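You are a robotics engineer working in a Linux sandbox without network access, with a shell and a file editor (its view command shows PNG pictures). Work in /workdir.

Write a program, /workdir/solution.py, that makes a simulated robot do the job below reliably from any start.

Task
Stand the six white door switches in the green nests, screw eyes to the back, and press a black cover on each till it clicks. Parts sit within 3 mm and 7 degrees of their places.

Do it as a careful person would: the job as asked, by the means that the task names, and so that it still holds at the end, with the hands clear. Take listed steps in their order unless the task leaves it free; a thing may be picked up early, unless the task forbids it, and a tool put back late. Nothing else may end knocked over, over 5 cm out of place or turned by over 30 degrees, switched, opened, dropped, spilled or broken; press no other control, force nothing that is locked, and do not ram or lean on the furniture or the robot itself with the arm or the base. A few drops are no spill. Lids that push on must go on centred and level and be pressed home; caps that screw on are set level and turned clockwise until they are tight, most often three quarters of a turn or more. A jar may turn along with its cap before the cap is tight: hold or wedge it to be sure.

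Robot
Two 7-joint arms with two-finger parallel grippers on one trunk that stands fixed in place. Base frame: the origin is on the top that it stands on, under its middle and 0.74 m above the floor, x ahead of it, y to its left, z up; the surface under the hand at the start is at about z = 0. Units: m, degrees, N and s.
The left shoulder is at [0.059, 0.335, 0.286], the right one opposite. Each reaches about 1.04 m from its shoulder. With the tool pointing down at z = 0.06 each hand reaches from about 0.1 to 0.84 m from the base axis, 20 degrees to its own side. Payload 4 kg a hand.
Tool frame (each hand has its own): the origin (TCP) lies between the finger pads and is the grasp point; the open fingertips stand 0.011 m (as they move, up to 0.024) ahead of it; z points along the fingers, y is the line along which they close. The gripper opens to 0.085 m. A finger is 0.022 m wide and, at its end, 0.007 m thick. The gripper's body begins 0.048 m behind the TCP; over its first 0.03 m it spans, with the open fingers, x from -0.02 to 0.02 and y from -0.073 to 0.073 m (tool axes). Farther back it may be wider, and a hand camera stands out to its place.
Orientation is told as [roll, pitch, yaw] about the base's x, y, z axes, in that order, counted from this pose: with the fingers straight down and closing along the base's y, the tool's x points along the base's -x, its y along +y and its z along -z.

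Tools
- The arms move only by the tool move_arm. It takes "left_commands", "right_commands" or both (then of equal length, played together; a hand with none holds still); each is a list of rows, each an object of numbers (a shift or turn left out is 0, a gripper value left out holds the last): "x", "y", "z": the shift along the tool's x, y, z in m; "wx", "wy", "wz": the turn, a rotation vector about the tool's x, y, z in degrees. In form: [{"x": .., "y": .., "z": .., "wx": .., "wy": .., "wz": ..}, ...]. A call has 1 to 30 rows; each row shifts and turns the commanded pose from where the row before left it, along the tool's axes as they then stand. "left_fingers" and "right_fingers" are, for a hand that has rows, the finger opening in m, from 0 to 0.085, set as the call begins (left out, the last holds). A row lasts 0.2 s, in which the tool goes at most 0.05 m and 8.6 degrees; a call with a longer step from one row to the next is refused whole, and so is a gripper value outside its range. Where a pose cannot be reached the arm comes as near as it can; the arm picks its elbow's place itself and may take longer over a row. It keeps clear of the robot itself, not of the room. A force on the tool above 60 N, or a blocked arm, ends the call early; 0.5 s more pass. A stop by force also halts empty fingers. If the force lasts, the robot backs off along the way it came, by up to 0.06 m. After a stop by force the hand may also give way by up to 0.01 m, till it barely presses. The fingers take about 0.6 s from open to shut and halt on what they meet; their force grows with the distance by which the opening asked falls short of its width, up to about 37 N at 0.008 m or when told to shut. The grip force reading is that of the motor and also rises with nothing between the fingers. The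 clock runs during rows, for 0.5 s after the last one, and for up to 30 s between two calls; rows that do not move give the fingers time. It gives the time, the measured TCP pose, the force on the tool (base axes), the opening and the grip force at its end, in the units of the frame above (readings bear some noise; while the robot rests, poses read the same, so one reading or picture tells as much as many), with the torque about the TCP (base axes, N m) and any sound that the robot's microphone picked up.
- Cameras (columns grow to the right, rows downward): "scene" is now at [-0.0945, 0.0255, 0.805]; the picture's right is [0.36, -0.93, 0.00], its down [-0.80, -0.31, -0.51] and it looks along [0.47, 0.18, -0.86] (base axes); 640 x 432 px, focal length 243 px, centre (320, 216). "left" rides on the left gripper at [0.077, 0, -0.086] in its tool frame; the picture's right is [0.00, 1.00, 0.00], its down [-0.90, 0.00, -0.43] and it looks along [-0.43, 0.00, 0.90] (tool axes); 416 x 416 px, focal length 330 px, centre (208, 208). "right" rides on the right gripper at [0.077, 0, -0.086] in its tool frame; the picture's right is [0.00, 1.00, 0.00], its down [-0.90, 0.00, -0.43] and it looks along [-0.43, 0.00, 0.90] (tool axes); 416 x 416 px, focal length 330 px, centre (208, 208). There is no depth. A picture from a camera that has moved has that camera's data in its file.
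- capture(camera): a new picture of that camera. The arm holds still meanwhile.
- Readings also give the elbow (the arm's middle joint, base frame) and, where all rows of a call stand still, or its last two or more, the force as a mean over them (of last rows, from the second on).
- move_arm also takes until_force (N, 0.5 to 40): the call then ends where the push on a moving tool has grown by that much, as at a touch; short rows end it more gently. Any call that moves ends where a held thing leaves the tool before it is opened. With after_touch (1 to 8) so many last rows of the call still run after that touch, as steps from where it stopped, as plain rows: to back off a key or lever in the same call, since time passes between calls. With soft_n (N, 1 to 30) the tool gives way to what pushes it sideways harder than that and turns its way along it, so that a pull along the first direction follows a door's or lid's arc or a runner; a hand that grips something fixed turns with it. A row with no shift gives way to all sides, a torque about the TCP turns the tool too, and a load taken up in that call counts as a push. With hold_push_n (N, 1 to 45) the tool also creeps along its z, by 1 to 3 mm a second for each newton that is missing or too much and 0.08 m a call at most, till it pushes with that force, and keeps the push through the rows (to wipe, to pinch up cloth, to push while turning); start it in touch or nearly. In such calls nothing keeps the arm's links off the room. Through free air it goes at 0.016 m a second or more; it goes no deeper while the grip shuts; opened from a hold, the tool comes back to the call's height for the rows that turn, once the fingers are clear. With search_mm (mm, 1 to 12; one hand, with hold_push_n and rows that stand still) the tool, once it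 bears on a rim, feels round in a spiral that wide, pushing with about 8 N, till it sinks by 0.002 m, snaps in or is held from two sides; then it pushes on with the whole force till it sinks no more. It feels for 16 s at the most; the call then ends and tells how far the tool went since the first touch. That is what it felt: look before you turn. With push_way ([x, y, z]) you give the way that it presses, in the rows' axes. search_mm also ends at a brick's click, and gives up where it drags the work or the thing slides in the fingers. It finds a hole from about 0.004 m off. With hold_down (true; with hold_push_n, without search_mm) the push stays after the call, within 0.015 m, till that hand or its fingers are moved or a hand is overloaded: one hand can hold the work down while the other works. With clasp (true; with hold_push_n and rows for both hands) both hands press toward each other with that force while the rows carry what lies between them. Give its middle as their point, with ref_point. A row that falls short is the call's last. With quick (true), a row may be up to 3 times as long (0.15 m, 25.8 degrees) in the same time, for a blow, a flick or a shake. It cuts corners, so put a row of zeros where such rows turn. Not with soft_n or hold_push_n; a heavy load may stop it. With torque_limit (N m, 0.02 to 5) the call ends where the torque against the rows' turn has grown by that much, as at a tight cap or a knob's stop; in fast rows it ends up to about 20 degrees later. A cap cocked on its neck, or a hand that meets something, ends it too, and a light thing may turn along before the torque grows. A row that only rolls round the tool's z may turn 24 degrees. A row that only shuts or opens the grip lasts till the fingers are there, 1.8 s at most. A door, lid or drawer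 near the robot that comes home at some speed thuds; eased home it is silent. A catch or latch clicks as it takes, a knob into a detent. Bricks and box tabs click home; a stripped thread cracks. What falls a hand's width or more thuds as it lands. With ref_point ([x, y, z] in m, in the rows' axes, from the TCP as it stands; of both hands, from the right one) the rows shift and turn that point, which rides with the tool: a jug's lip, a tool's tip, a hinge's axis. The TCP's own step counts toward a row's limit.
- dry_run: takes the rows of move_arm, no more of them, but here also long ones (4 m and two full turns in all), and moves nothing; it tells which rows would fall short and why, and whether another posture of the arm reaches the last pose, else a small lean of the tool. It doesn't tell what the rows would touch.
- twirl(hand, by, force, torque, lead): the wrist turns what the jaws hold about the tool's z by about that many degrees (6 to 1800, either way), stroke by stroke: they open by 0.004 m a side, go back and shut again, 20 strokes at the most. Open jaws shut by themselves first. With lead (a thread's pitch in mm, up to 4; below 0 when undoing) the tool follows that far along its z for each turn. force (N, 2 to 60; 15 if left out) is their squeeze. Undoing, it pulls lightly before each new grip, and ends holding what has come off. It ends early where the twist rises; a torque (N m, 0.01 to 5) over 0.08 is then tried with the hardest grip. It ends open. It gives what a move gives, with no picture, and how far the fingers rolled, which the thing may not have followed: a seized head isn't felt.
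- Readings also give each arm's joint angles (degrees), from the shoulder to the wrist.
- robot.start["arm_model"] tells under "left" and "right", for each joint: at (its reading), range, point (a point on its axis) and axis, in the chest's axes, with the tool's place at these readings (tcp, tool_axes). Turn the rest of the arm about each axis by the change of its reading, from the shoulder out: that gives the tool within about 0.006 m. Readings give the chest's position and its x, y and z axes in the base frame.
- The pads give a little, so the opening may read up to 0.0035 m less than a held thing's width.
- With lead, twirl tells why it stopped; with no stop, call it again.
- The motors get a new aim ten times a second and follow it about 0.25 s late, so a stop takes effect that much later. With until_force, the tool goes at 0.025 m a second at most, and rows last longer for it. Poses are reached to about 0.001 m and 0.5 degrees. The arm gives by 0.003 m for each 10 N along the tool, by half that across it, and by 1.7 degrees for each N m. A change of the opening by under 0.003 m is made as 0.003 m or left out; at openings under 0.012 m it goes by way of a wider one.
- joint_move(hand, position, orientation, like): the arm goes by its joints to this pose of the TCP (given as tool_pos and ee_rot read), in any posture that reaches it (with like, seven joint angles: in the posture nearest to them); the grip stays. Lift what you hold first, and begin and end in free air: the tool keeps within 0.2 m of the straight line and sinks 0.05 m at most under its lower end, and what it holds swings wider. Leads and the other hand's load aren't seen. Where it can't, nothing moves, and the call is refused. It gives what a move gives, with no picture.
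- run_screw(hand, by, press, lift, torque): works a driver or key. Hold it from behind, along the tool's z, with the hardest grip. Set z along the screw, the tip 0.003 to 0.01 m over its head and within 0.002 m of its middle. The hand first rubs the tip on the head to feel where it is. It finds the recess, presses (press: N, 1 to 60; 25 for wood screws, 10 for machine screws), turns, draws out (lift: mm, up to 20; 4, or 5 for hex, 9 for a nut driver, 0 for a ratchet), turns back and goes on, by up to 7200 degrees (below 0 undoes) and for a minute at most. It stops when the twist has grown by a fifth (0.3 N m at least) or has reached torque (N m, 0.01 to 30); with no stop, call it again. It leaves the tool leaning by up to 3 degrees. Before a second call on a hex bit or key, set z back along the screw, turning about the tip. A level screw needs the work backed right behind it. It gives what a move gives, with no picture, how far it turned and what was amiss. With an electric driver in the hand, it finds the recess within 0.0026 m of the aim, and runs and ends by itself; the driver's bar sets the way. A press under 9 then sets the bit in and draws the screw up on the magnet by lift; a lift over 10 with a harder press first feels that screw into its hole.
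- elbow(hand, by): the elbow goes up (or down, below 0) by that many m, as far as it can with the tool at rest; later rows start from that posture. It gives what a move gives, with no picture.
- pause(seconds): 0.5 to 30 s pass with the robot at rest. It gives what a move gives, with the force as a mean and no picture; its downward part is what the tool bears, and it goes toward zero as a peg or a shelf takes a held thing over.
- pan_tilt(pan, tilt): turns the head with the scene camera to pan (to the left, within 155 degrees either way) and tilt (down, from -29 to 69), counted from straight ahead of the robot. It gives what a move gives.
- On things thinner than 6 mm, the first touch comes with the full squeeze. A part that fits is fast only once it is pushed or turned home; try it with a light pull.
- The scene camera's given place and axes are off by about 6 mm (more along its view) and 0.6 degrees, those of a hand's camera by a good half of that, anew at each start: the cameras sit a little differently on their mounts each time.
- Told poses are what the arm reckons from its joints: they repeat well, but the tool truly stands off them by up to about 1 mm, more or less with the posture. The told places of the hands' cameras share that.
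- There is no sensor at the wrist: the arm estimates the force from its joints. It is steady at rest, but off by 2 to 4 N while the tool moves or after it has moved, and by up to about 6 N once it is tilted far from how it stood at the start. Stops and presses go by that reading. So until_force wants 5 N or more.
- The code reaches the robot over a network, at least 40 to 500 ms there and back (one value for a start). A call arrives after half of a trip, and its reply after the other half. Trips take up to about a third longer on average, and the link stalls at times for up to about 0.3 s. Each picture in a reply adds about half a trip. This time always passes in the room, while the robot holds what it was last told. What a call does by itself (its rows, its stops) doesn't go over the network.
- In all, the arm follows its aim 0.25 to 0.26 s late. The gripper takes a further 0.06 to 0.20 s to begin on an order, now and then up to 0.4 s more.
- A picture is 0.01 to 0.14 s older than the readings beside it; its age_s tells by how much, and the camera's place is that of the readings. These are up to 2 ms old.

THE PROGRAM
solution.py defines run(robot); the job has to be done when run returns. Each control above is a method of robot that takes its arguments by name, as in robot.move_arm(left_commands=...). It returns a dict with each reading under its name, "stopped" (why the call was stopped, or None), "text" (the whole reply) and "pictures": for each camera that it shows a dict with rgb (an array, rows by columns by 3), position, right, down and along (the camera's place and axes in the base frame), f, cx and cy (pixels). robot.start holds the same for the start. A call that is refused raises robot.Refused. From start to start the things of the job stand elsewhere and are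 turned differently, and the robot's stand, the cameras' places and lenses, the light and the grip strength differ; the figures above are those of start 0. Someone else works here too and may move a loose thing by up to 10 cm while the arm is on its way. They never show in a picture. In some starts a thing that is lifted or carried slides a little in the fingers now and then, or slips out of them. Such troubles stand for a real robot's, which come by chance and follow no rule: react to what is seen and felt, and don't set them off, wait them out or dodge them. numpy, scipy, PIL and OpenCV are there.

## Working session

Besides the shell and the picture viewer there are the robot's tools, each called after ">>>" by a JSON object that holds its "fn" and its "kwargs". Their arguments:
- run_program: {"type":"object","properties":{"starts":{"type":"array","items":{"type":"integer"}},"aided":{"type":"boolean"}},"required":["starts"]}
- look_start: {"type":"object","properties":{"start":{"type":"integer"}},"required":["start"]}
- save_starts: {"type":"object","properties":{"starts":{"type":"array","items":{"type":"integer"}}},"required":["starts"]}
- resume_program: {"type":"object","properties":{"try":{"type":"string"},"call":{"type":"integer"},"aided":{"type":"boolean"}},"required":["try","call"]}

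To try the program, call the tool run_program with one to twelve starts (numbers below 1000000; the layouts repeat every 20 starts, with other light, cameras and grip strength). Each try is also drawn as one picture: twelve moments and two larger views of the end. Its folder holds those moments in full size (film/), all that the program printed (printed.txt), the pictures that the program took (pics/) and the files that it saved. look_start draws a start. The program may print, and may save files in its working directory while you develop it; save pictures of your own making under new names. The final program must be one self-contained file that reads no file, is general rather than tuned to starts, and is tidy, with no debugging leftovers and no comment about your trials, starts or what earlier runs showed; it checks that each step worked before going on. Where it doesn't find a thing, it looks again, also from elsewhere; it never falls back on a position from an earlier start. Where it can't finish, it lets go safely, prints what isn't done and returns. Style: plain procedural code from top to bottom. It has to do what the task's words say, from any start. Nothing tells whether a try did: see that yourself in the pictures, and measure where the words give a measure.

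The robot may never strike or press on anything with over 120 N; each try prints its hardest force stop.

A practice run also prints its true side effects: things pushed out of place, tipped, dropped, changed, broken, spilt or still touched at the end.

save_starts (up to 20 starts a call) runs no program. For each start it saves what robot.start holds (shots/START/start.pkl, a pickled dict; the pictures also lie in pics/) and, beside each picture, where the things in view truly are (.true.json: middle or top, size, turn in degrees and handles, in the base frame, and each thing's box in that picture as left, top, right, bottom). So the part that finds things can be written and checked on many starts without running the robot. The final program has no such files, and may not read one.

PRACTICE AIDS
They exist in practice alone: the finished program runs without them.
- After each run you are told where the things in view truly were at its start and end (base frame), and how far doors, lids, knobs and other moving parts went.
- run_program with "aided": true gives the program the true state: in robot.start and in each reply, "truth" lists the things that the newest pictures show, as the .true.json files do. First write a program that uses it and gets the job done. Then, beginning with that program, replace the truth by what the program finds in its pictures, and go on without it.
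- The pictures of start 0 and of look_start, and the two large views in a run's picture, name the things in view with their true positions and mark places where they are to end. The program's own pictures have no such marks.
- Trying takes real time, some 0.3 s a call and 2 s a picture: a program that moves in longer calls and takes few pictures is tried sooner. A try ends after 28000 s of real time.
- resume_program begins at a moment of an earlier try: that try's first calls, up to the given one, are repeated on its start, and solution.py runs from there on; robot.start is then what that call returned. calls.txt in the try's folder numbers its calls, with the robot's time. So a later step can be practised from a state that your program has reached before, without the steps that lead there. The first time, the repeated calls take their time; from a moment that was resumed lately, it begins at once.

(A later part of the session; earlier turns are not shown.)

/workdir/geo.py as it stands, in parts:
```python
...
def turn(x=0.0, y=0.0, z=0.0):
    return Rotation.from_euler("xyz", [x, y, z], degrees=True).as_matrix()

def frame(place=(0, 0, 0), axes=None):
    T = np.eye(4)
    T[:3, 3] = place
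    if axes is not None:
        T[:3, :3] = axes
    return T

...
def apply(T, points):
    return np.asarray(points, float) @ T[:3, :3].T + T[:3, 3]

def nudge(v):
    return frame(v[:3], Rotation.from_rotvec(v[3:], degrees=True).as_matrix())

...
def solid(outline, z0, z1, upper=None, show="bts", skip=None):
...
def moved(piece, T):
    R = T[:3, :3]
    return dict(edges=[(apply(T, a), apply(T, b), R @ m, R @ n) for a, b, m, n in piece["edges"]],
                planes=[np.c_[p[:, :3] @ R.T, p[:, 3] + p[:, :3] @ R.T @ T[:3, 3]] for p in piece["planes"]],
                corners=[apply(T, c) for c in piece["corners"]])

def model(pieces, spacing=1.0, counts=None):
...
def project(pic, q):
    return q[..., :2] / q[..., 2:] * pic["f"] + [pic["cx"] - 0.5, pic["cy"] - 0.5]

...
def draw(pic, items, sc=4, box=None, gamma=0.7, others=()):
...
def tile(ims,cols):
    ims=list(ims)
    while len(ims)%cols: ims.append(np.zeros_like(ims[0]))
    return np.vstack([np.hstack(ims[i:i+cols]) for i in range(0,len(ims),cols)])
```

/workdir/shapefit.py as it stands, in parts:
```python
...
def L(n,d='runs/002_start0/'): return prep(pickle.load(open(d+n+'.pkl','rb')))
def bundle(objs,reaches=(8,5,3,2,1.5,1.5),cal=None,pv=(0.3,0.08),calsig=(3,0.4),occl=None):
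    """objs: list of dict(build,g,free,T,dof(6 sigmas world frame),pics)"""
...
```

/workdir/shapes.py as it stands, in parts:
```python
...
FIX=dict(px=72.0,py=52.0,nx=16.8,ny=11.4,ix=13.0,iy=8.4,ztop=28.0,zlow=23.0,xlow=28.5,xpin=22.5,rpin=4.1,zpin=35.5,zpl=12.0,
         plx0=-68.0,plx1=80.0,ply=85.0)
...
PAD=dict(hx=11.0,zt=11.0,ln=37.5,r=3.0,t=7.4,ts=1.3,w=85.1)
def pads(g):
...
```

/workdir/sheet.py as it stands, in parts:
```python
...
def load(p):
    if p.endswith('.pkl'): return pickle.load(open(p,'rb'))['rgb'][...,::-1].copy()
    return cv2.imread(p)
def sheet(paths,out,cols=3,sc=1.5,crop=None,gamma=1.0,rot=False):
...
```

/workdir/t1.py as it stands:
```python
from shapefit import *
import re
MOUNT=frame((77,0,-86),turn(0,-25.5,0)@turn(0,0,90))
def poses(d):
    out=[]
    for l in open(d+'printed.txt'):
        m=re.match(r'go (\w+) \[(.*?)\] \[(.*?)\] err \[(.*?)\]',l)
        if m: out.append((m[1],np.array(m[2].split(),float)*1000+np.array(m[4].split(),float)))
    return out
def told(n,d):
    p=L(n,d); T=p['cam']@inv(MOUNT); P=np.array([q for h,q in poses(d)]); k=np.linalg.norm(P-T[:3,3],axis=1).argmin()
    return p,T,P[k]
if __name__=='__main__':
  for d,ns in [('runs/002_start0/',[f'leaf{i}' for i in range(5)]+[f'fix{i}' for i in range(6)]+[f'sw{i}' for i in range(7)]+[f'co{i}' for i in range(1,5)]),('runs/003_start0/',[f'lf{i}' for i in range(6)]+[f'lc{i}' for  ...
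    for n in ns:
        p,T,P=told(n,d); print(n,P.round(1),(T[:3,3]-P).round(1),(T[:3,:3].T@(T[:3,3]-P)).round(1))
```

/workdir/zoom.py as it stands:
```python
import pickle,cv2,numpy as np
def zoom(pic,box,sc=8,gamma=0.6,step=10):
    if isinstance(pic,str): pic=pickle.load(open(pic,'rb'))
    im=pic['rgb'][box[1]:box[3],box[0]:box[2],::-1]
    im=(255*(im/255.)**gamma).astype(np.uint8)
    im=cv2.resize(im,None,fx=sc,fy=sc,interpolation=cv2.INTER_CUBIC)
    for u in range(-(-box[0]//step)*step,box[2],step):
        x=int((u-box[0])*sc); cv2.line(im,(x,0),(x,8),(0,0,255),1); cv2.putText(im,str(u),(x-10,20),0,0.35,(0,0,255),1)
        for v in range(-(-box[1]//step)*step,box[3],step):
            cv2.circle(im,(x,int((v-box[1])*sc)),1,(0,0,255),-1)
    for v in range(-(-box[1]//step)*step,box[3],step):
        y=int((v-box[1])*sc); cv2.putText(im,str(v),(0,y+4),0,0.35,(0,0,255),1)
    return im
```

```bash
cd /workdir; cat sheet.py; cat shapefit.py; python3 -c "
from sheet import sheet
import glob
P=sorted(glob.glob('runs/004_start0/pics/0*_left.png')+glob.glob('runs/004_start0/pics/0*_right.png'))
P=[p for p in P if '000_' not in p]
sheet(P,'v/a.png',4,1)
"
```

```text
import sys,pickle,cv2,numpy as np
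def load(p):
    if p.endswith('.pkl'): return pickle.load(open(p,'rb'))['rgb'][...,::-1].copy()
    return cv2.imread(p)
def sheet(paths,out,cols=3,sc=1.5,crop=None,gamma=1.0,rot=False):
    ims=[]
    for p in paths:
        im=load(p)
        if crop: im=im[crop[1]:crop[3],crop[0]:crop[2]]
        im=(255*(im/255.)**gamma).astype(np.uint8)
        if rot: im=im[::-1,::-1]
        im=cv2.resize(im,None,fx=sc,fy=sc,interpolation=cv2.INTER_CUBIC)
        cv2.putText(im,p.split('/')[-1][:-4],(3,15),0,0.5,(0,0,255),1)
        ims.append(im)
    while len(ims)%cols: ims.append(np.zeros_like(ims[0]))
    cv2.imwrite(out,np.vstack([np.hstack(ims[i:i+cols]) for i in range(0,len(ims),cols)]))
from shapes import *
from scipy.optimize import least_squares
import pickle
def L(n,d='runs/002_start0/'): return prep(pickle.load(open(d+n+'.pkl','rb')))
def bundle(objs,reaches=(8,5,3,2,1.5,1.5),cal=None,pv=(0.3,0.08),calsig=(3,0.4),occl=None):
    """objs: list of dict(build,g,free,T,dof(6 sigmas world frame),pics)"""
    pics=[];[pics.append(p) for o in objs for p in o['pics'] if not any(p is q for q in pics)]
    c=np.zeros(6) if cal is None else np.array(cal,float); c0=c.copy(); vs=np.zeros((len(pics),6))
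    for o in objs: o['v']=np.zeros(6); o['g0']=dict(o['g'])
    idx=lambda p:[k for k,q in enumerate(pics) if q is p][0]
    def pose(o,v): return frame(o['T'][:3,3]+v[:3],nudge(v)[:3,:3]@o['T'][:3,:3])
    for reach in reaches:
        obs=[]
        for o in objs:
            s=model(o['build'](o['g']),o.get('sp',1.0)); o['s']=s
            o['d']=[]
            for k in o['free']:
                g=dict(o['g']); g[k]+=0.001; o['d'].append((model(o['build'](g),counts=s['counts'])['at']-s['at'])/0.001)
            o['d']=np.array(o['d']).reshape(len(o['free']),len(s['at']),3)
            for p in o['pics']:
                M=inv(p['cam']@nudge(c)@nudge(vs[idx(p)]))@pose(o,o['v'])
                i=visible(p,s,M,occl(p,c) if occl else ())
                if len(i): obs.append((o,p,i)+find_edges(p,s,M,i,reach))
        x0=np.concatenate([c,vs.ravel()]+[np.r_[o['v'],np.zeros(len(o['free']))] for o in objs])
        def unpack(x):
            k=6+vs.size;out={}
            for o in objs: out[id(o)]=(x[k:k+6],x[k+6:k+6+len(o['free'])]);k+=6+len(o['free'])
            return x[:6],x[6:6+vs.size].reshape(-1,6),out
        def res(x):
            cc,vv,oo=unpack(x);R=[]
            for o,p,i,uv,n,w in obs:
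                v,dg=oo[id(o)]
                P=o['s']['at'][i]+np.tensordot(dg,o['d'][:,i],1)
                M=inv(p['cam']@nudge(cc)@nudge(vv[idx(p)]))@pose(o,v)
                R.append(((project(p,apply(M,P))-uv)*n).sum(1))
            pr=[(cc-c0)/np.repeat(calsig,3),(vv/np.repeat(pv,3)).ravel()]
            for o in objs:
                v,dg=oo[id(o)]; pr+= [v/np.array(o['dof']),(dg+np.array([o['g'][k]-o['g0'][k] for k in o['free']]))/2]
            return np.concatenate(R),np.concatenate(pr)
        W=np.concatenate([b[5] for b in obs]); x=x0.copy()
        r,pr=res(x); J=[np.concatenate(res(x+1e-4*e)) for e in np.eye(len(x))]; J=(np.array(J).T-np.r_[r,pr][:,None])/1e-4
        for it in range(6):
            r,pr=res(x); w=np.r_[W/(1+(r/(0.25*reach))**2)**2*0.7,np.ones(len(pr))]
            x=x-np.linalg.solve(J.T@(J*w[:,None]),J.T@(w*np.r_[r,pr]))
        c,vs,oo=unpack(x)
        for o in objs:
            o['v'],dg=oo[id(o)]
            for k,d in zip(o['free'],dg): o['g'][k]+=d
        print('reach',reach,'med',np.median(np.abs(r[W>0])).round(3),'cal',c.round(2))
    for o in objs:
        o['Tf']=pose(o,o['v']); o['s']=model(o['build'](o['g']),o.get('sp',1.0))
        print('pose',o['Tf'][:3,3].round(2),Rotation.from_matrix(o['Tf'][:3,:3]).as_euler('xyz',degrees=True).round(2)); print({k:round(float(v),2) for k,v in o['g'].items()})
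        o['M']=[inv(p['cam']@nudge(c)@nudge(vs[idx(p)]))@o['Tf'] for p in o['pics']]
    print(vs.round(2))
    return c
if __name__=='__main__':
    F=dict(build=fixture,g=dict(FIX),free=[k for k in FIX],T=frame((317.3,126,0)),dof=[9,9,.01,.001,.001,3],pics=[L(f'fix{i}') for i in range(6)],sp=2)
    F['g'].update(ztop=30,zlow=25,zpin=37.5,zpl=15)
    F['dof'][2]=9; F['free'].remove('zpl')
    c=bundle([F],reaches=(10,8,6,5,3,2,1.5,1.5))
    cv2.imwrite('v/a.png',tile([draw(p,[(F['s'],M)],1.5,(0,0,416,416)) for p,M in zip(F['pics'],F['M'])],3))
```

View /workdir/v/a.png

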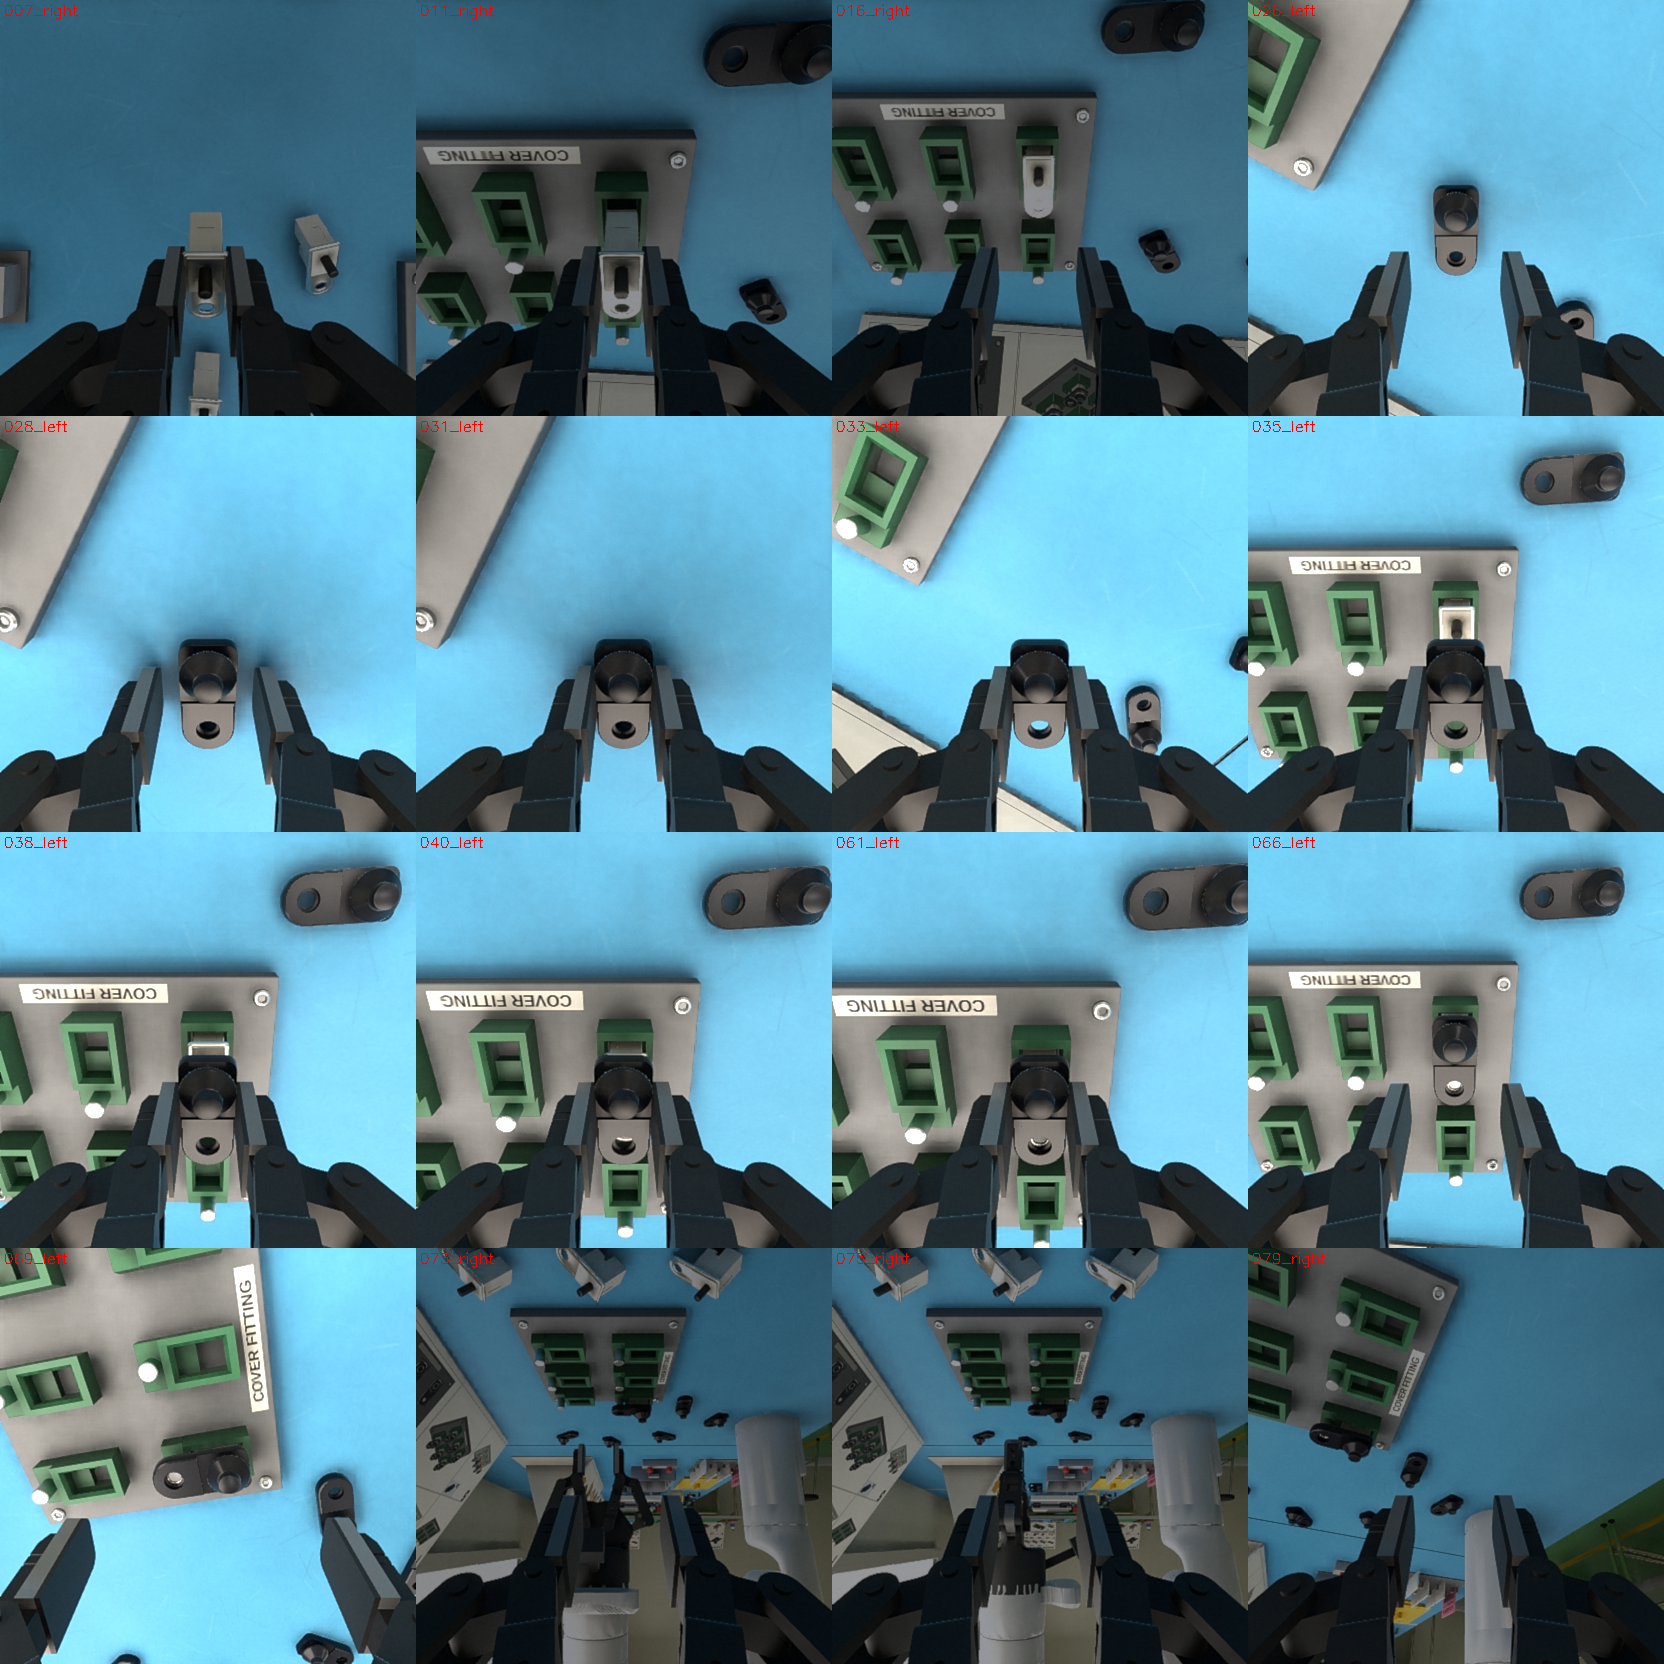

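View /workdir/runs/004_start0/film.png

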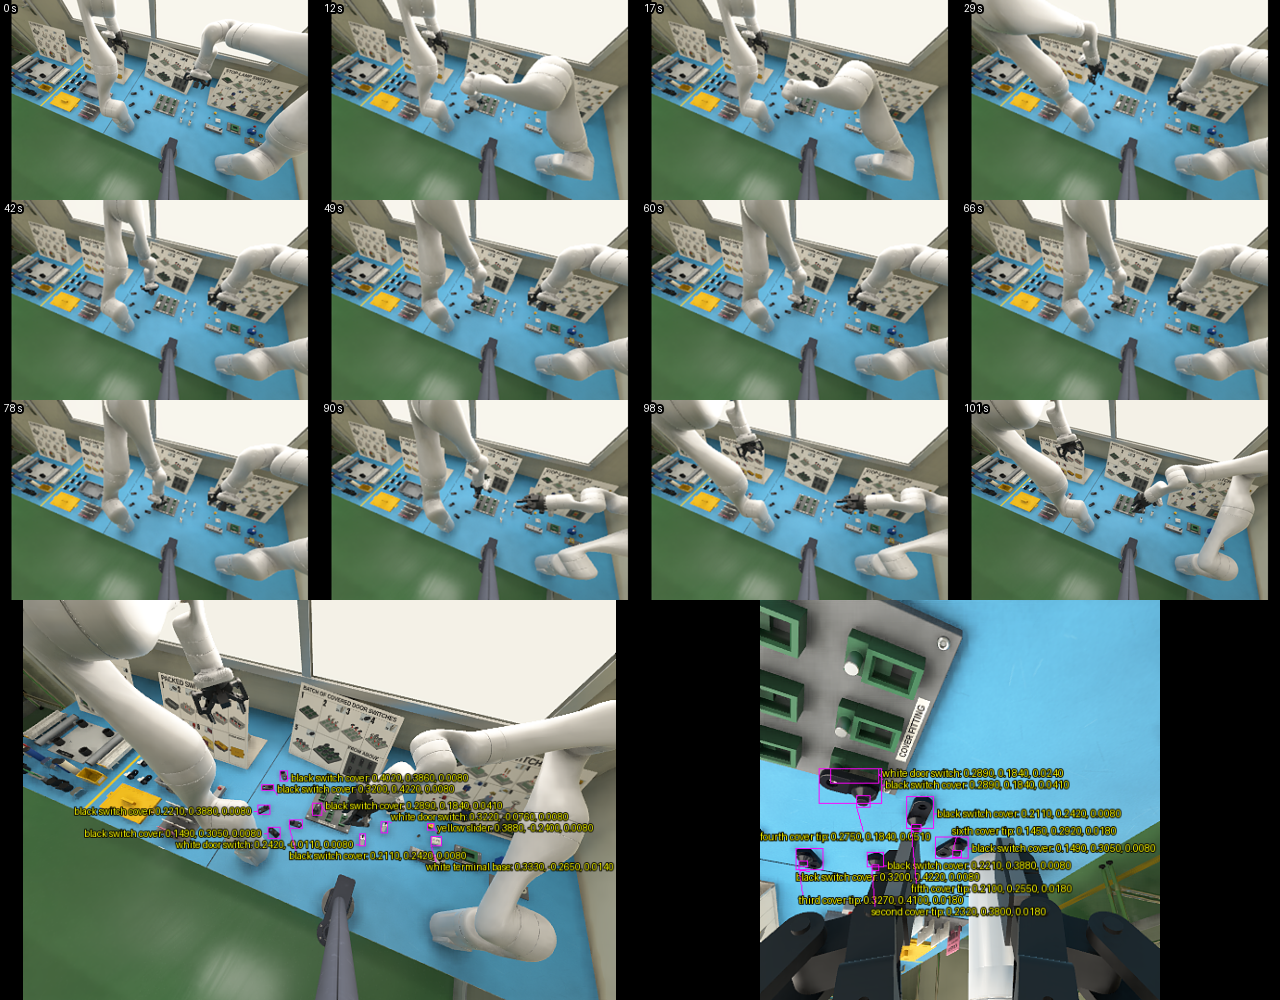

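```bash
cd /workdir; cat > hm.py <<'E'
from shapefit import *
MOUNT=frame((77,0,-86), turn(0,-25.5,0)@turn(0,0,90))
R0=np.diag([-1,1,-1.])
ims=[]
for n,yaw in (('h0',90),('h1',0)):
    p=L(n,'runs/004_start0/')
    cam=p['cam']@nudge([0.68,-1.09,-5.3,0.29,0.15,-0.02])
    T=frame((330,200,100),turn(0,0,yaw)@R0)
    im=(255*(p['rgb'][...,::-1]/255.)**0.5).astype(np.uint8)
    im=cv2.resize(im,None,fx=4,fy=4,interpolation=cv2.INTER_CUBIC)
    for a in range(-100,101,20):
        for z in range(-240,41,20):
            q=[0,a,z] if yaw==90 else [a,0,z]
            u,v=(project(p,apply(inv(cam)@T,q))+.5)*4
            cv2.circle(im,(int(u),int(v)),3 if a and z%100 else 6,(0,0,255),-1)
    ims.append(im[700:,400:1300][::-1,::-1])
cv2.imwrite('v/a.png',np.hstack(ims))
E
python3 hm.py
```

```text
(no output)
```

View /workdir/v/a.png

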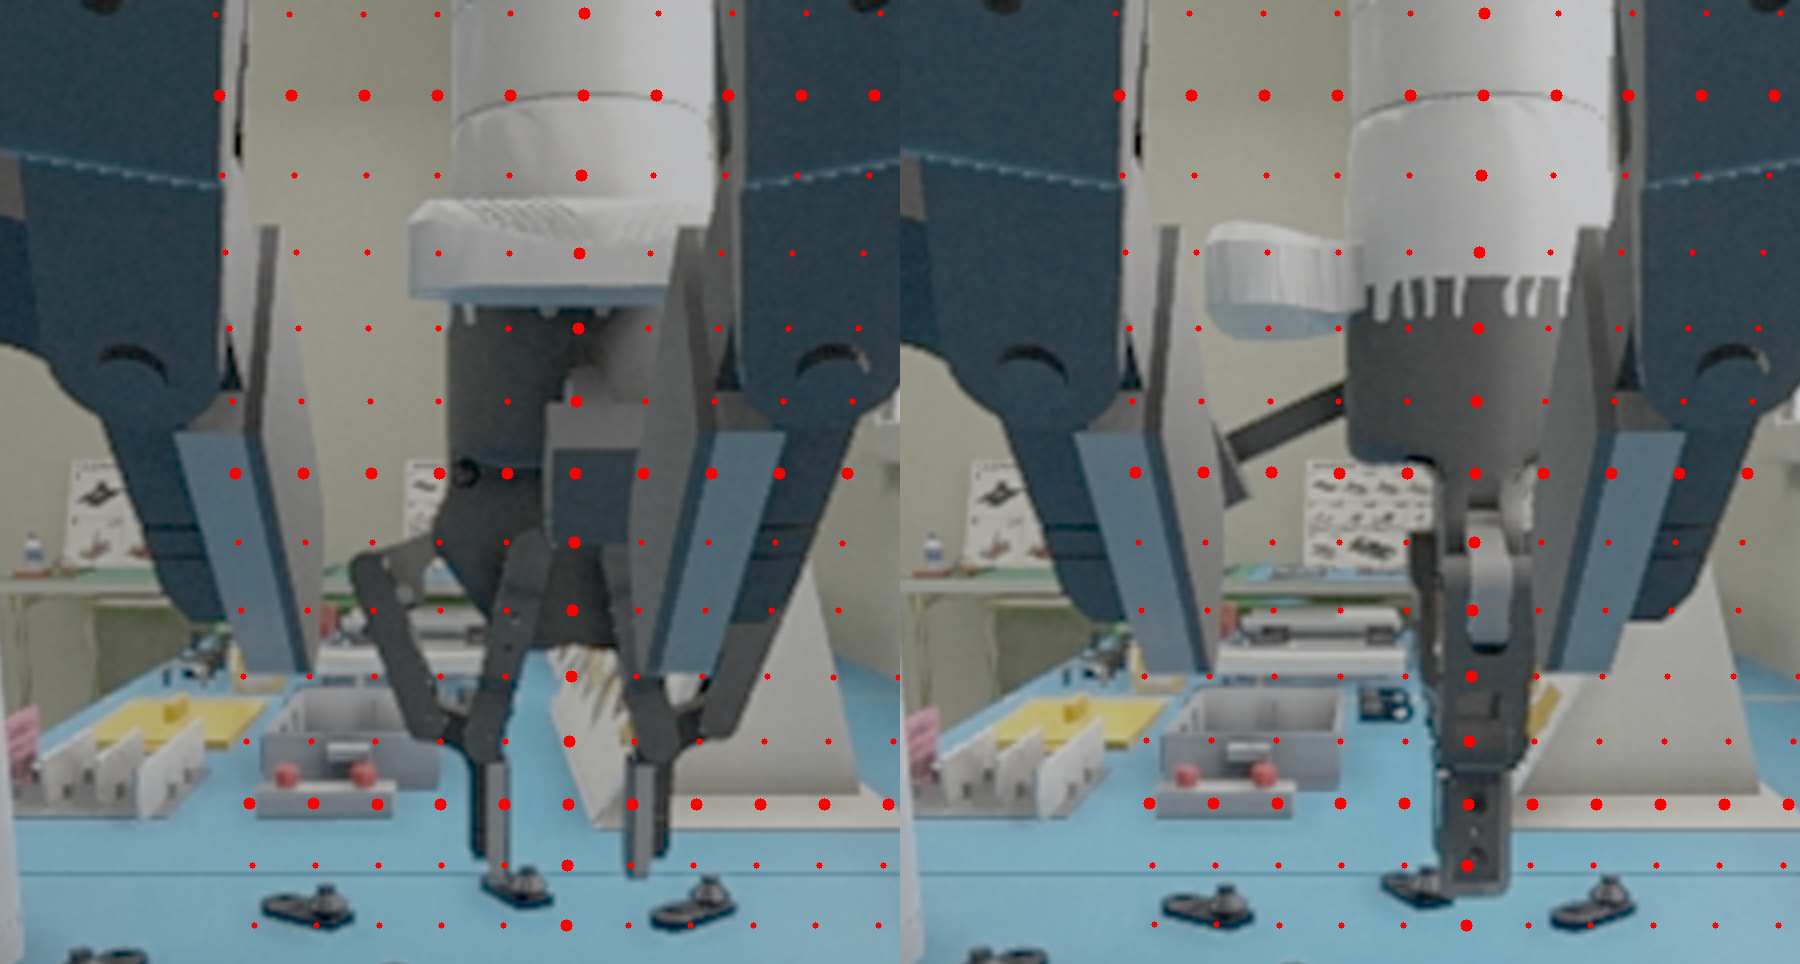

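```bash
cd /workdir; cat sf2.py sf3.py sf4.py | cut -c1-330; ls runs/002_start0/*.pkl runs/003_start0/*.pkl | xargs -n1 basename | tr '\n' ' '; python3 - <<'E'
import json,glob,pickle
for s in range(20):
    t=json.load(open(glob.glob(f'shots/{s}/pics/*scene.true.json')[0]))
    if s==0: print(type(t), (t if isinstance(t,list) else list(t.items()))[:2])
E
```

```text
from shapefit import *
FIX.update({'px': 74, 'py': 54, 'nx': 17.8, 'ny': 12.0, 'ix': 13.8, 'iy': 8.9, 'ztop': 26, 'zlow': 21, 'xlow': 30, 'xpin': 23.7, 'rpin': 4.25, 'zpin': 34.3, 'zpl': 10.0, 'plx0': -71.3, 'plx1': 79.4, 'ply': 87.3})
F=dict(build=fixture,g=dict(FIX),free=[k for k in FIX if k!='zpl'],T=frame((316,129.1,0)),dof=[9,9,9,.001,.001,3],pics=[L(f'fix{i}') for i in range(6)],sp=2)
R=turn(0,43,1)
S=dict(build=switch,g=dict(SW),free=[k for k in SW if k not in('bx1',)],T=frame(np.array([242,-76,8])+R@[-10.3,0,-14],R),dof=[9,9,9,.01,3,3],pics=[L(f'sw{i}') for i in range(7)],sp=0.7)
c=bundle([F,S],reaches=(8,6,5,4,3,2,1.5,1.5),cal=[0.7,-1.3,-4.5,.27,.15,0])
cv2.imwrite('v/a.png',tile([draw(p,[(S['s'],M)],3.3) for p,M in zip(S['pics'],S['M'])],4))
C=dict(build=cover,g=dict(CO),free=[k for k in CO if k not in('x1',)],T=frame((381,287,0),turn(0,0,33)),dof=[9,9,.5,.001,.001,3],pics=[L(f'co{i}') for i in (1,2,3)],sp=0.7)
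c=bundle([C],reaches=(10,8,6,5,4,3,2,1.5,1.5))
cv2.imwrite('v/b.png',tile([draw(p,[(C['s'],M)],4) for p,M in zip(C['pics'],C['M'])],3))
from shapefit import *
import shapes
d='runs/003_start0/'
FIX.update({'px': 74, 'py': 54, 'nx': 17.8, 'ny': 12.0, 'ix': 13.8, 'iy': 8.9, 'ztop': 26, 'zlow': 21, 'xlow': 30, 'xpin': 23.7, 'rpin': 4.25, 'zpin': 34.3, 'zpl': 10.0, 'plx0': -71.4, 'plx1': 79.6, 'ply': 87.5})
F=dict(build=fixture,g=dict(FIX),free=[],T=frame((316,129.1,0)),dof=[9,9,9,.001,.001,3],pics=[L(f'lf{i}',d) for i in range(6)],sp=2)
c=bundle([F],reaches=(12,10,8,6,4,3,2,1.5))
F['T']=F['Tf']
CO.update({'x0': -25, 'x1': 24.7, 'y': 10.9, 'rc': 4.2, 'z1': 5, 'z2': 6.7, 'xs': 0.1, 'xh': 13.4, 'rh': 4.7, 'xb': -14, 'rb': 10.4, 'zc': 8.8, 'rt': 5.5, 'zk': 15.3, 'rtip': 5.2, 'ztip': 18.5})
C=dict(build=cover,g=dict(CO),free=[],T=frame((381,287,0),turn(0,0,33)),dof=[9,9,1,.001,.001,3],pics=[L(f'co{i}') for i in (1,2,3)]+[L(f'lc{i}',d) for i in range(6)],sp=0.7)
c=bundle([F,C],reaches=(6,4,3),cal=c); C['T']=C['Tf']; C['free']=[k for k in CO if k not in('x1',)]
c=bundle([F,C],reaches=(2.5,2,1.5,1.5),cal=c)
cv2.imwrite('v/b.png',tile([draw(p,[(C['s'],M)],3.3) for p,M in zip(C['pics'],C['M'])],4))
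from zoom import zoom
cv2.imwrite('v/a.png',np.hstack([zoom(d+'fing18.pkl',(100,230,260,416),5.5,0.4),zoom('runs/002_start0/sw4.pkl',(0,230,160,416),5.5,0.4)]))
from shapefit import *
from t1 import MOUNT
d='runs/003_start0/'
ims=[]
cal=[0.68,-1.09,-5.3,0.29,0.15,-0.02]
for n,dd,zt,w in [('sw4','runs/002_start0/',11,85.1),('fing60',d,18.5,59.9),('fing40',d,21.5,40),('fing30',d,23,30),('fing18',d,24,18.1)]:
    p=L(n,dd); T=p['cam']@inv(MOUNT)
    P=dict(build=pads,g=dict(PAD,w=w,zt=zt),free=['zt','w'],T=T,dof=[1,1,.001,.001,.001,.001],pics=[p],sp=0.7)
    bundle([P],reaches=(5,3),cal=cal,pv=(.001,.001),calsig=(.001,.001)); P['T']=P['Tf']; P['free']=['zt','w','t','ln','hx','r']
    bundle([P],reaches=(3,2,1.5),cal=cal,pv=(.001,.001),calsig=(.001,.001)); print('off',gap(T,P['Tf']).round(2))
    ims.append(draw(p,[(P['s'],P['M'][0])],2.2,(0,230,416,416),0.45))
cv2.imwrite('v/a.png',tile(ims,2))
co0.pkl co1.pkl co2.pkl co3.pkl co4.pkl fix0.pkl fix1.pkl fix2.pkl fix3.pkl fix4.pkl fix5.pkl leaf0.pkl leaf1.pkl leaf2.pkl leaf3.pkl leaf4.pkl sw0.pkl sw1.pkl sw2.pkl sw3.pkl sw4.pkl sw5.pkl sw6.pkl fing0.pkl fing18.pkl fing30.pkl fing40.pkl fing60.pkl g0.pkl g1.pkl g2.pkl g3.pkl g4.pkl g5.pkl g6.pkl g7.pkl g8.pkl lc0.pkl lc1.pkl lc2.pkl lc3.pkl lc4.pkl lc5.pkl lf0.pkl lf1.pkl lf2.pkl lf3.pkl lf4.pkl lf5.pkl n0.pkl n1.pkl <class 'dict'> [('time_s', 0.0), ('things', [{'name': 'white door switch', 'centre': [0.242, -0.011, 0.008], 'size': [0.045, 0.018, 0.028], 'yaw': 13.0, 'tilt': 43, 'foot_top_z': [-0.018, 0.033], 'box': [363, 252, 369, 265]}, {'name': 'white door switch', 'centre': [0.242, -0.076, 0.008], 'size': [0.045, 0.018, 0.028], 'yaw': 1.0, 'tilt': 43, 'foot_top_z': [-0.018, 0.033], 'box': [381, 259, 388, 272]}, {'name': 'white door switch', 'centre': [0.322, -0.013, 0.008],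 'size': [0.045, 0.018, 0.028], 'yaw': -20.0, 'tilt': 43, 'foot_top_z': [-0.018, 0.033], 'box': [367, 234, 377, 244]}, {'name': 'white door switch', 'centre': [0.322, -0.076, 0.008], 'size': [0.045, 0.018, 0.028], 'yaw': -4.0, 'tilt': 43, 'foot_top_z': [-0.018, 0.033], 'box': [386, 239, 393, 251]}, {'name': 'white door switch', 'centre': [0.402, -0.013, 0.008], 'size': [0.045, 0.018, 0.028], 'yaw': -20.0, 'tilt': 43, 'foot_top_z': [-0.018, 0.033], 'box': [373, 216, 383, 225]}, {'name': 'white door switch', 'centre': [0.402, -0.076, 0.008], 'size': [0.045, 0.018, 0.028], 'yaw': 7.0, 'tilt': 43, 'foot_top_z': [-0.018, 0.033], 'box': [392, 221, 398, 232]}, {'name': 'black switch cover', 'centre': [0.402, 0.386, 0.008], 'size': [0.05, 0.022, 0.015], 'yaw': -137.0, 'tilt': 0, 'foot_top_z': [0.0, 0.015], 'box': [277, 184, 285, 195]}, {'name': 'black switch cover', 'centre': [0.221, 0.388, 0.008], 'size': [0.05, 0.022, 0.015], 'yaw': 145.0, 'tilt': 0, 'foot_top_z': [0.0, 0.015], 'box': [253, 221, 266, 231]}, {'name': 'black switch cover', 'centre': [0.32, 0.422, 0.008], 'size': [0.05, 0.022, 0.015], 'yaw': 117.0, 'tilt': 0, 'foot_top_z': [0.0, 0.015], 'box': [257, 199, 270, 205]}, {'name': 'black switch cover', 'centre': [0.381, 0.287, 0.008], 'size': [0.05, 0.022, 0.015], 'yaw': 33.0, 'tilt': 0, 'foot_top_z': [0.0, 0.015], 'box': [298, 195, 305, 207]}, {'name': 'black switch cover', 'centre': [0.211, 0.242, 0.008], 'size': [0.05, 0.022, 0.015], 'yaw': -86.0, 'tilt': 0, 'foot_top_z': [0.0, 0.015], 'box': [287, 237, 301, 246]}, {'name': 'black switch cover', 'centre': [0.149, 0.305, 0.008], 'size': [0.05, 0.022, 0.015], 'yaw': 71.0, 'tilt': 0, 'foot_top_z': [0.0, 0.015], 'box': [264, 245, 277, 257]}, {'name': 'fifth switch plunger', 'centre': [0.405, -0.014, 0.031], 'handles': [[0.409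, -0.015, 0.035]], 'moves': 'slides', 'axis': [-0.64, 0.23, -0.73], 'now': 0.0, 'shut_open': [0.0, 0.008]}, {'name': 'third switch plunger', 'centre': [0.325, -0.014, 0.031], 'handles': [[0.329, -0.015, 0.035]], 'moves': 'slides', 'axis': [-0.64, 0.23, -0.73], 'now': 0.0, 'shut_open': [0.0, 0.008]}, {'name': 'sixth switch plunger', 'centre': [0.406, -0.075, 0.031], 'handles': [[0.41, -0.075, 0.035]], 'moves': 'slides', 'axis': [-0.68, -0.08, -0.73], 'now': 0.0, 'shut_open': [0.0, 0.008]}, {'name': 'fourth switch plunger', 'centre': [0.326, -0.076, 0.031], 'handles': [[0.33, -0.077, 0.035]], 'moves': 'slides', 'axis': [-0.68, 0.05, -0.73], 'now': 0.0, 'shut_open': [0.0, 0.008]}])]
```

```bash
cd /workdir; cat > sf5.py <<'E'
from shapefit import *
MOUNT=frame((77,0,-86), turn(0,-25.5,0)@turn(0,0,90))
ims=[]
for n,dd,w,cal in [('lc0','runs/003_start0/',85.1,[0.3,-1.5,-2.2,0.2,-0.1,0]),('c1','runs/004_start0/',36.3,[0.3,-1.5,-2.2,0.2,-0.1,0])]:
    p=L(n,dd); T=p['cam']@inv(MOUNT)
    zt=-33+math.sqrt(57.15**2-(w/2-5.5)**2)
    s=model(pads(dict(PAD,w=w,zt=zt,t=6.7,r=3.5)),1.5)
    M=inv(nudge(cal))@inv(MOUNT)
    box=(0,250,150,416) if w>80 else (70,235,220,401)
    ims.append(draw(p,[(s,M)],6,box,0.55))
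cv2.imwrite('v/a.png',tile(ims,2))
E
python3 sf5.py
```

```text
(no output)
```

View /workdir/v/a.png

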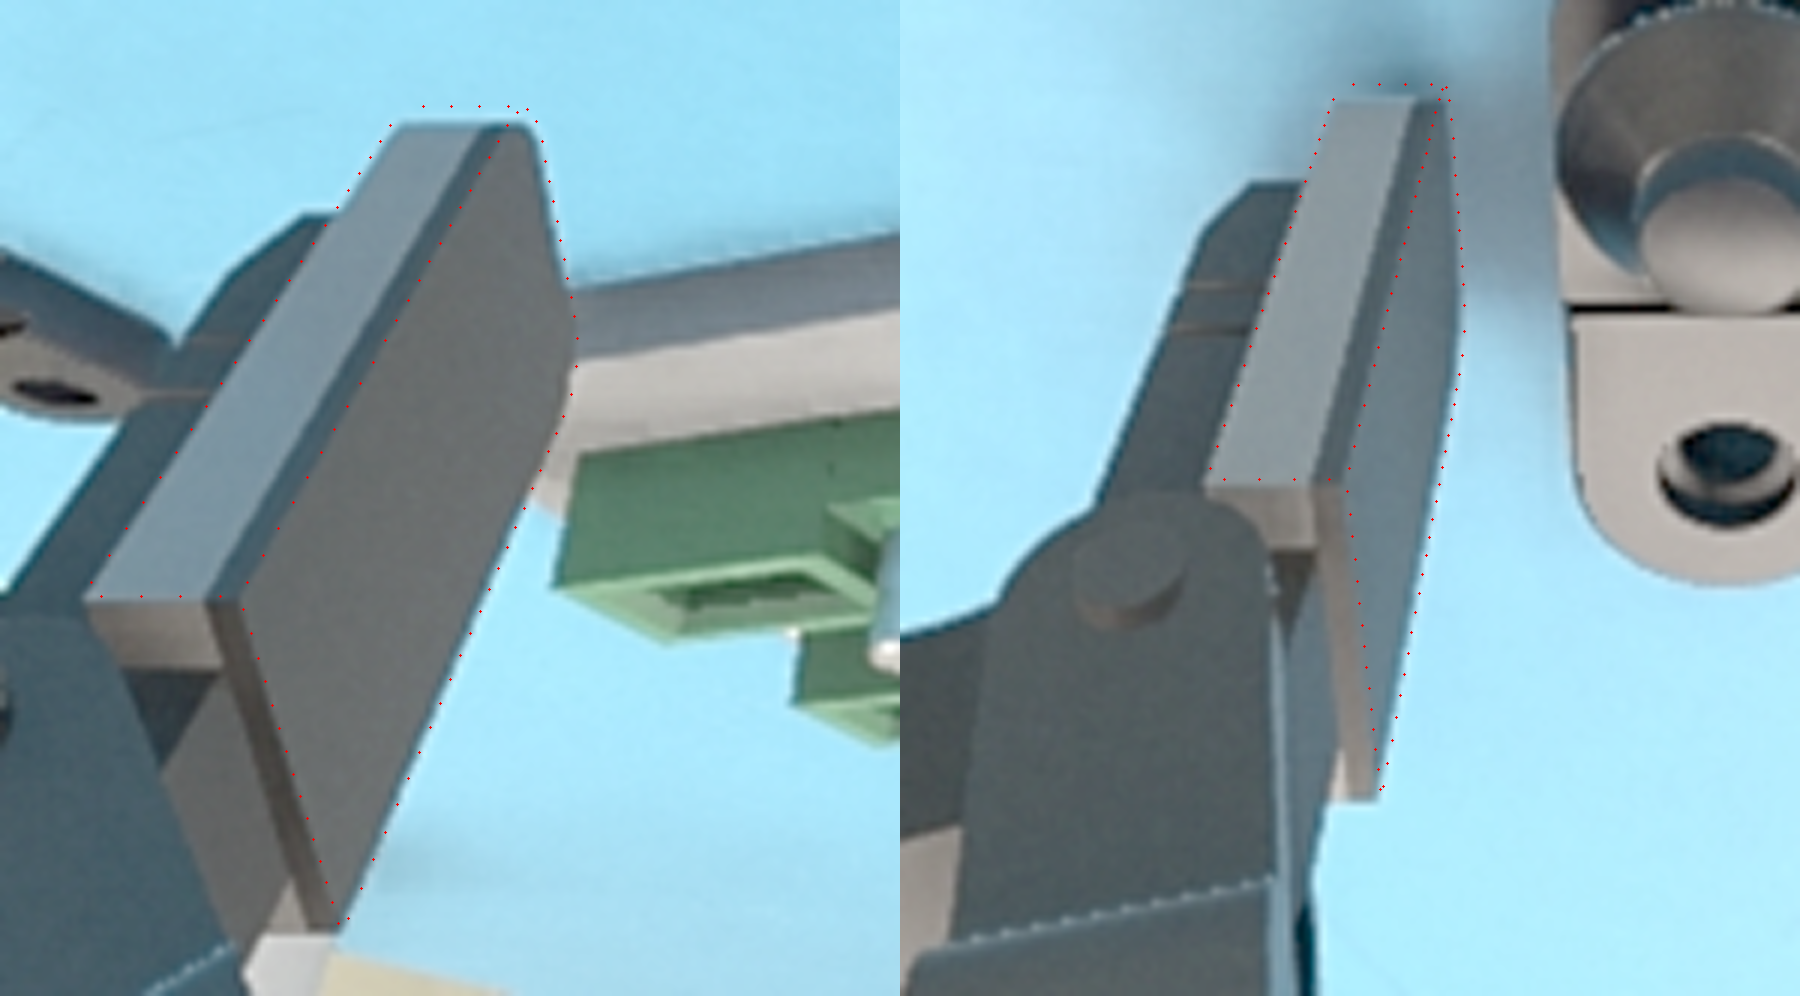

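```bash
cd /workdir; sed -i 's|(vv/np.repeat(pv,3)).ravel()\]|(vv/np.array([np.repeat(p.get("pv",pv),3) for p in pics])).ravel()]|; s|^    print(vs.round(2))||' shapefit.py
cat > sf5.py <<'E'
from shapefit import *
MOUNT=frame((77,0,-86), turn(0,-25.5,0)@turn(0,0,90))
FIX.update({'px': 74, 'py': 54, 'nx': 17.8, 'ny': 12.0, 'ix': 13.8, 'iy': 8.9, 'ztop': 26, 'zlow': 21, 'xlow': 30, 'xpin': 23.7, 'rpin': 4.25, 'zpin': 34.3, 'zpl': 10.0, 'plx0': -71.4, 'plx1': 79.6, 'ply': 87.5})
def pad1(g,w):
    out=[]
    hx,r=g['hx'],g['r']; zt=g['z0']+math.sqrt(57.15**2-(w/2-5.5)**2); z0=zt-g['ln']
    o=np.r_[[[-hx,z0],[hx,z0]],arc(hx-r,zt-r,r,0,90,4),arc(r-hx,zt-r,r,90,180,4)]
    T=frame((g['dx'],0,0),axes=turn(90)); w=w/2+g['dw']
    for s in (1,-1):
        a,b=sorted((s*w,s*(w+g['t']))); outer=s*(w+g['t'])
        so=solid(o,a,b,skip=lambda p,q: (p[2]==outer==q[2] and min(p[0],q[0])<hx-.01) or (p[2]!=q[2] and p[0]<0))
        y=s*(w+g['ts'])
        so['edges'].append((np.array([hx,z0,y]),np.array([hx,zt-r,y]),np.array([1.,0,0]),np.zeros(3)))
        out.append(moved(so,T))
    return out
d2,d3,d4='runs/002_start0/','runs/003_start0/','runs/004_start0/'
sets={'right':([L(f'fix{i}') for i in range(6)],[('sw4',d2,85.1),('sw2',d2,85.1),('fing60',d3,59.9),('fing40',d3,40),('fing30',d3,30),('fing18',d3,18.1)],[0.68,-1.09,-5.3,0.29,0.15,-0.02]),
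      'left':([L(f'lf{i}',d3) for i in range(6)],[('lc0',d3,85.1),('lc2',d3,85.1),('c0',d4,36.3),('c8',d4,36.3)],[0.3,-1.5,-2.2,0.2,-0.1,0])}
ims=[]
for h,(fp,pp,cal) in sets.items():
    F=dict(build=fixture,g=dict(FIX),free=[],T=frame((316.3,130,0)),dof=[9,9,9,.001,.001,3],pics=fp,sp=2)
    pics=[]
    for k,(n,d,w) in enumerate(pp):
        p=L(n,d); p['cam']=frame((0,2000*k,0))@MOUNT; p['pv']=(.05,.001); pics.append(p)
    P=dict(build=lambda g:[moved(q,frame((0,2000*k,0))) for k,(n,d,w) in enumerate(pp) for q in pad1(g,w)],g=dict(hx=11,r=3.5,z0=-33.5,ln=37.5,dx=0,dw=0,t=6.7,ts=1.3),free=['z0','dx','dw'],T=np.eye(4),dof=[.001]*6,pics=pics,sp=1)
    c=bundle([F,P],reaches=(5,3),cal=cal); F['T']=F['Tf']; P['free']=list(P['g'])
    c=bundle([F,P],reaches=(2.5,2,1.5,1.5),cal=c)
    ims+=[draw(p,[(P['s'],M)],2.2,(0,230,416,416),0.45) for p,M in list(zip(pics,P['M']))[1:5]]
cv2.imwrite('v/a.png',tile(ims,2))
E
python3 sf5.py | grep -v px
```

```text
reach 5 med 0.227 cal [ 0.65 -1.08 -5.44  0.31  0.14  0.03]
reach 3 med 0.204 cal [ 0.66 -1.14 -5.46  0.28  0.14  0.03]
pose [3.1624e+02 1.2916e+02 1.7000e-01] [-0.   -0.   -0.02]
pose [0. 0. 0.] [-0.  0.  0.]
{'hx': 11.0, 'r': 3.5, 'z0': -32.19, 'ln': 37.5, 'dx': 0.19, 'dw': 0.24, 't': 6.7, 'ts': 1.3}
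reach 2.5 med 0.169 cal [ 0.68 -1.22 -5.4   0.28  0.13  0.05]
reach 2 med 0.173 cal [ 0.68 -1.19 -5.43  0.28  0.13  0.04]
reach 1.5 med 0.172 cal [ 0.67 -1.18 -5.44  0.28  0.13  0.04]
reach 1.5 med 0.172 cal [ 0.67 -1.18 -5.41  0.28  0.13  0.04]
pose [3.1626e+02 1.2916e+02 6.0000e-02] [-0.   -0.   -0.03]
pose [ 0.  0. -0.] [-0.  0.  0.]
{'hx': 10.93, 'r': 5.0, 'z0': -32.3, 'ln': 37.39, 'dx': 0.34, 'dw': 0.18, 't': 6.65, 'ts': 1.5}
reach 5 med 0.231 cal [ 0.52 -1.88 -2.3   0.26 -0.15  0.12]
reach 3 med 0.186 cal [ 0.54 -1.95 -2.27  0.24 -0.16  0.12]
pose [3.1719e+02 1.3111e+02 1.7000e-01] [-0.   -0.    0.07]
pose [0. 0. 0.] [ 0. -0.  0.]
{'hx': 11.0, 'r': 3.5, 'z0': -32.56, 'ln': 37.5, 'dx': 0.02, 'dw': 0.28, 't': 6.7, 'ts': 1.3}
reach 2.5 med 0.159 cal [ 0.55 -2.02 -2.17  0.23 -0.16  0.12]
reach 2 med 0.161 cal [ 0.55 -2.03 -2.1   0.24 -0.16  0.12]
reach 1.5 med 0.163 cal [ 0.55 -2.04 -2.06  0.24 -0.16  0.12]
reach 1.5 med 0.163 cal [ 0.55 -2.05 -2.05  0.24 -0.16  0.12]
pose [ 3.1723e+02  1.3107e+02 -8.0000e-02] [-0.   -0.    0.06]
pose [0. 0. 0.] [-0. -0.  0.]
{'hx': 10.91, 'r': 4.81, 'z0': -32.55, 'ln': 37.37, 'dx': 0.2, 'dw': 0.2, 't': 6.65, 'ts': 1.51}
```

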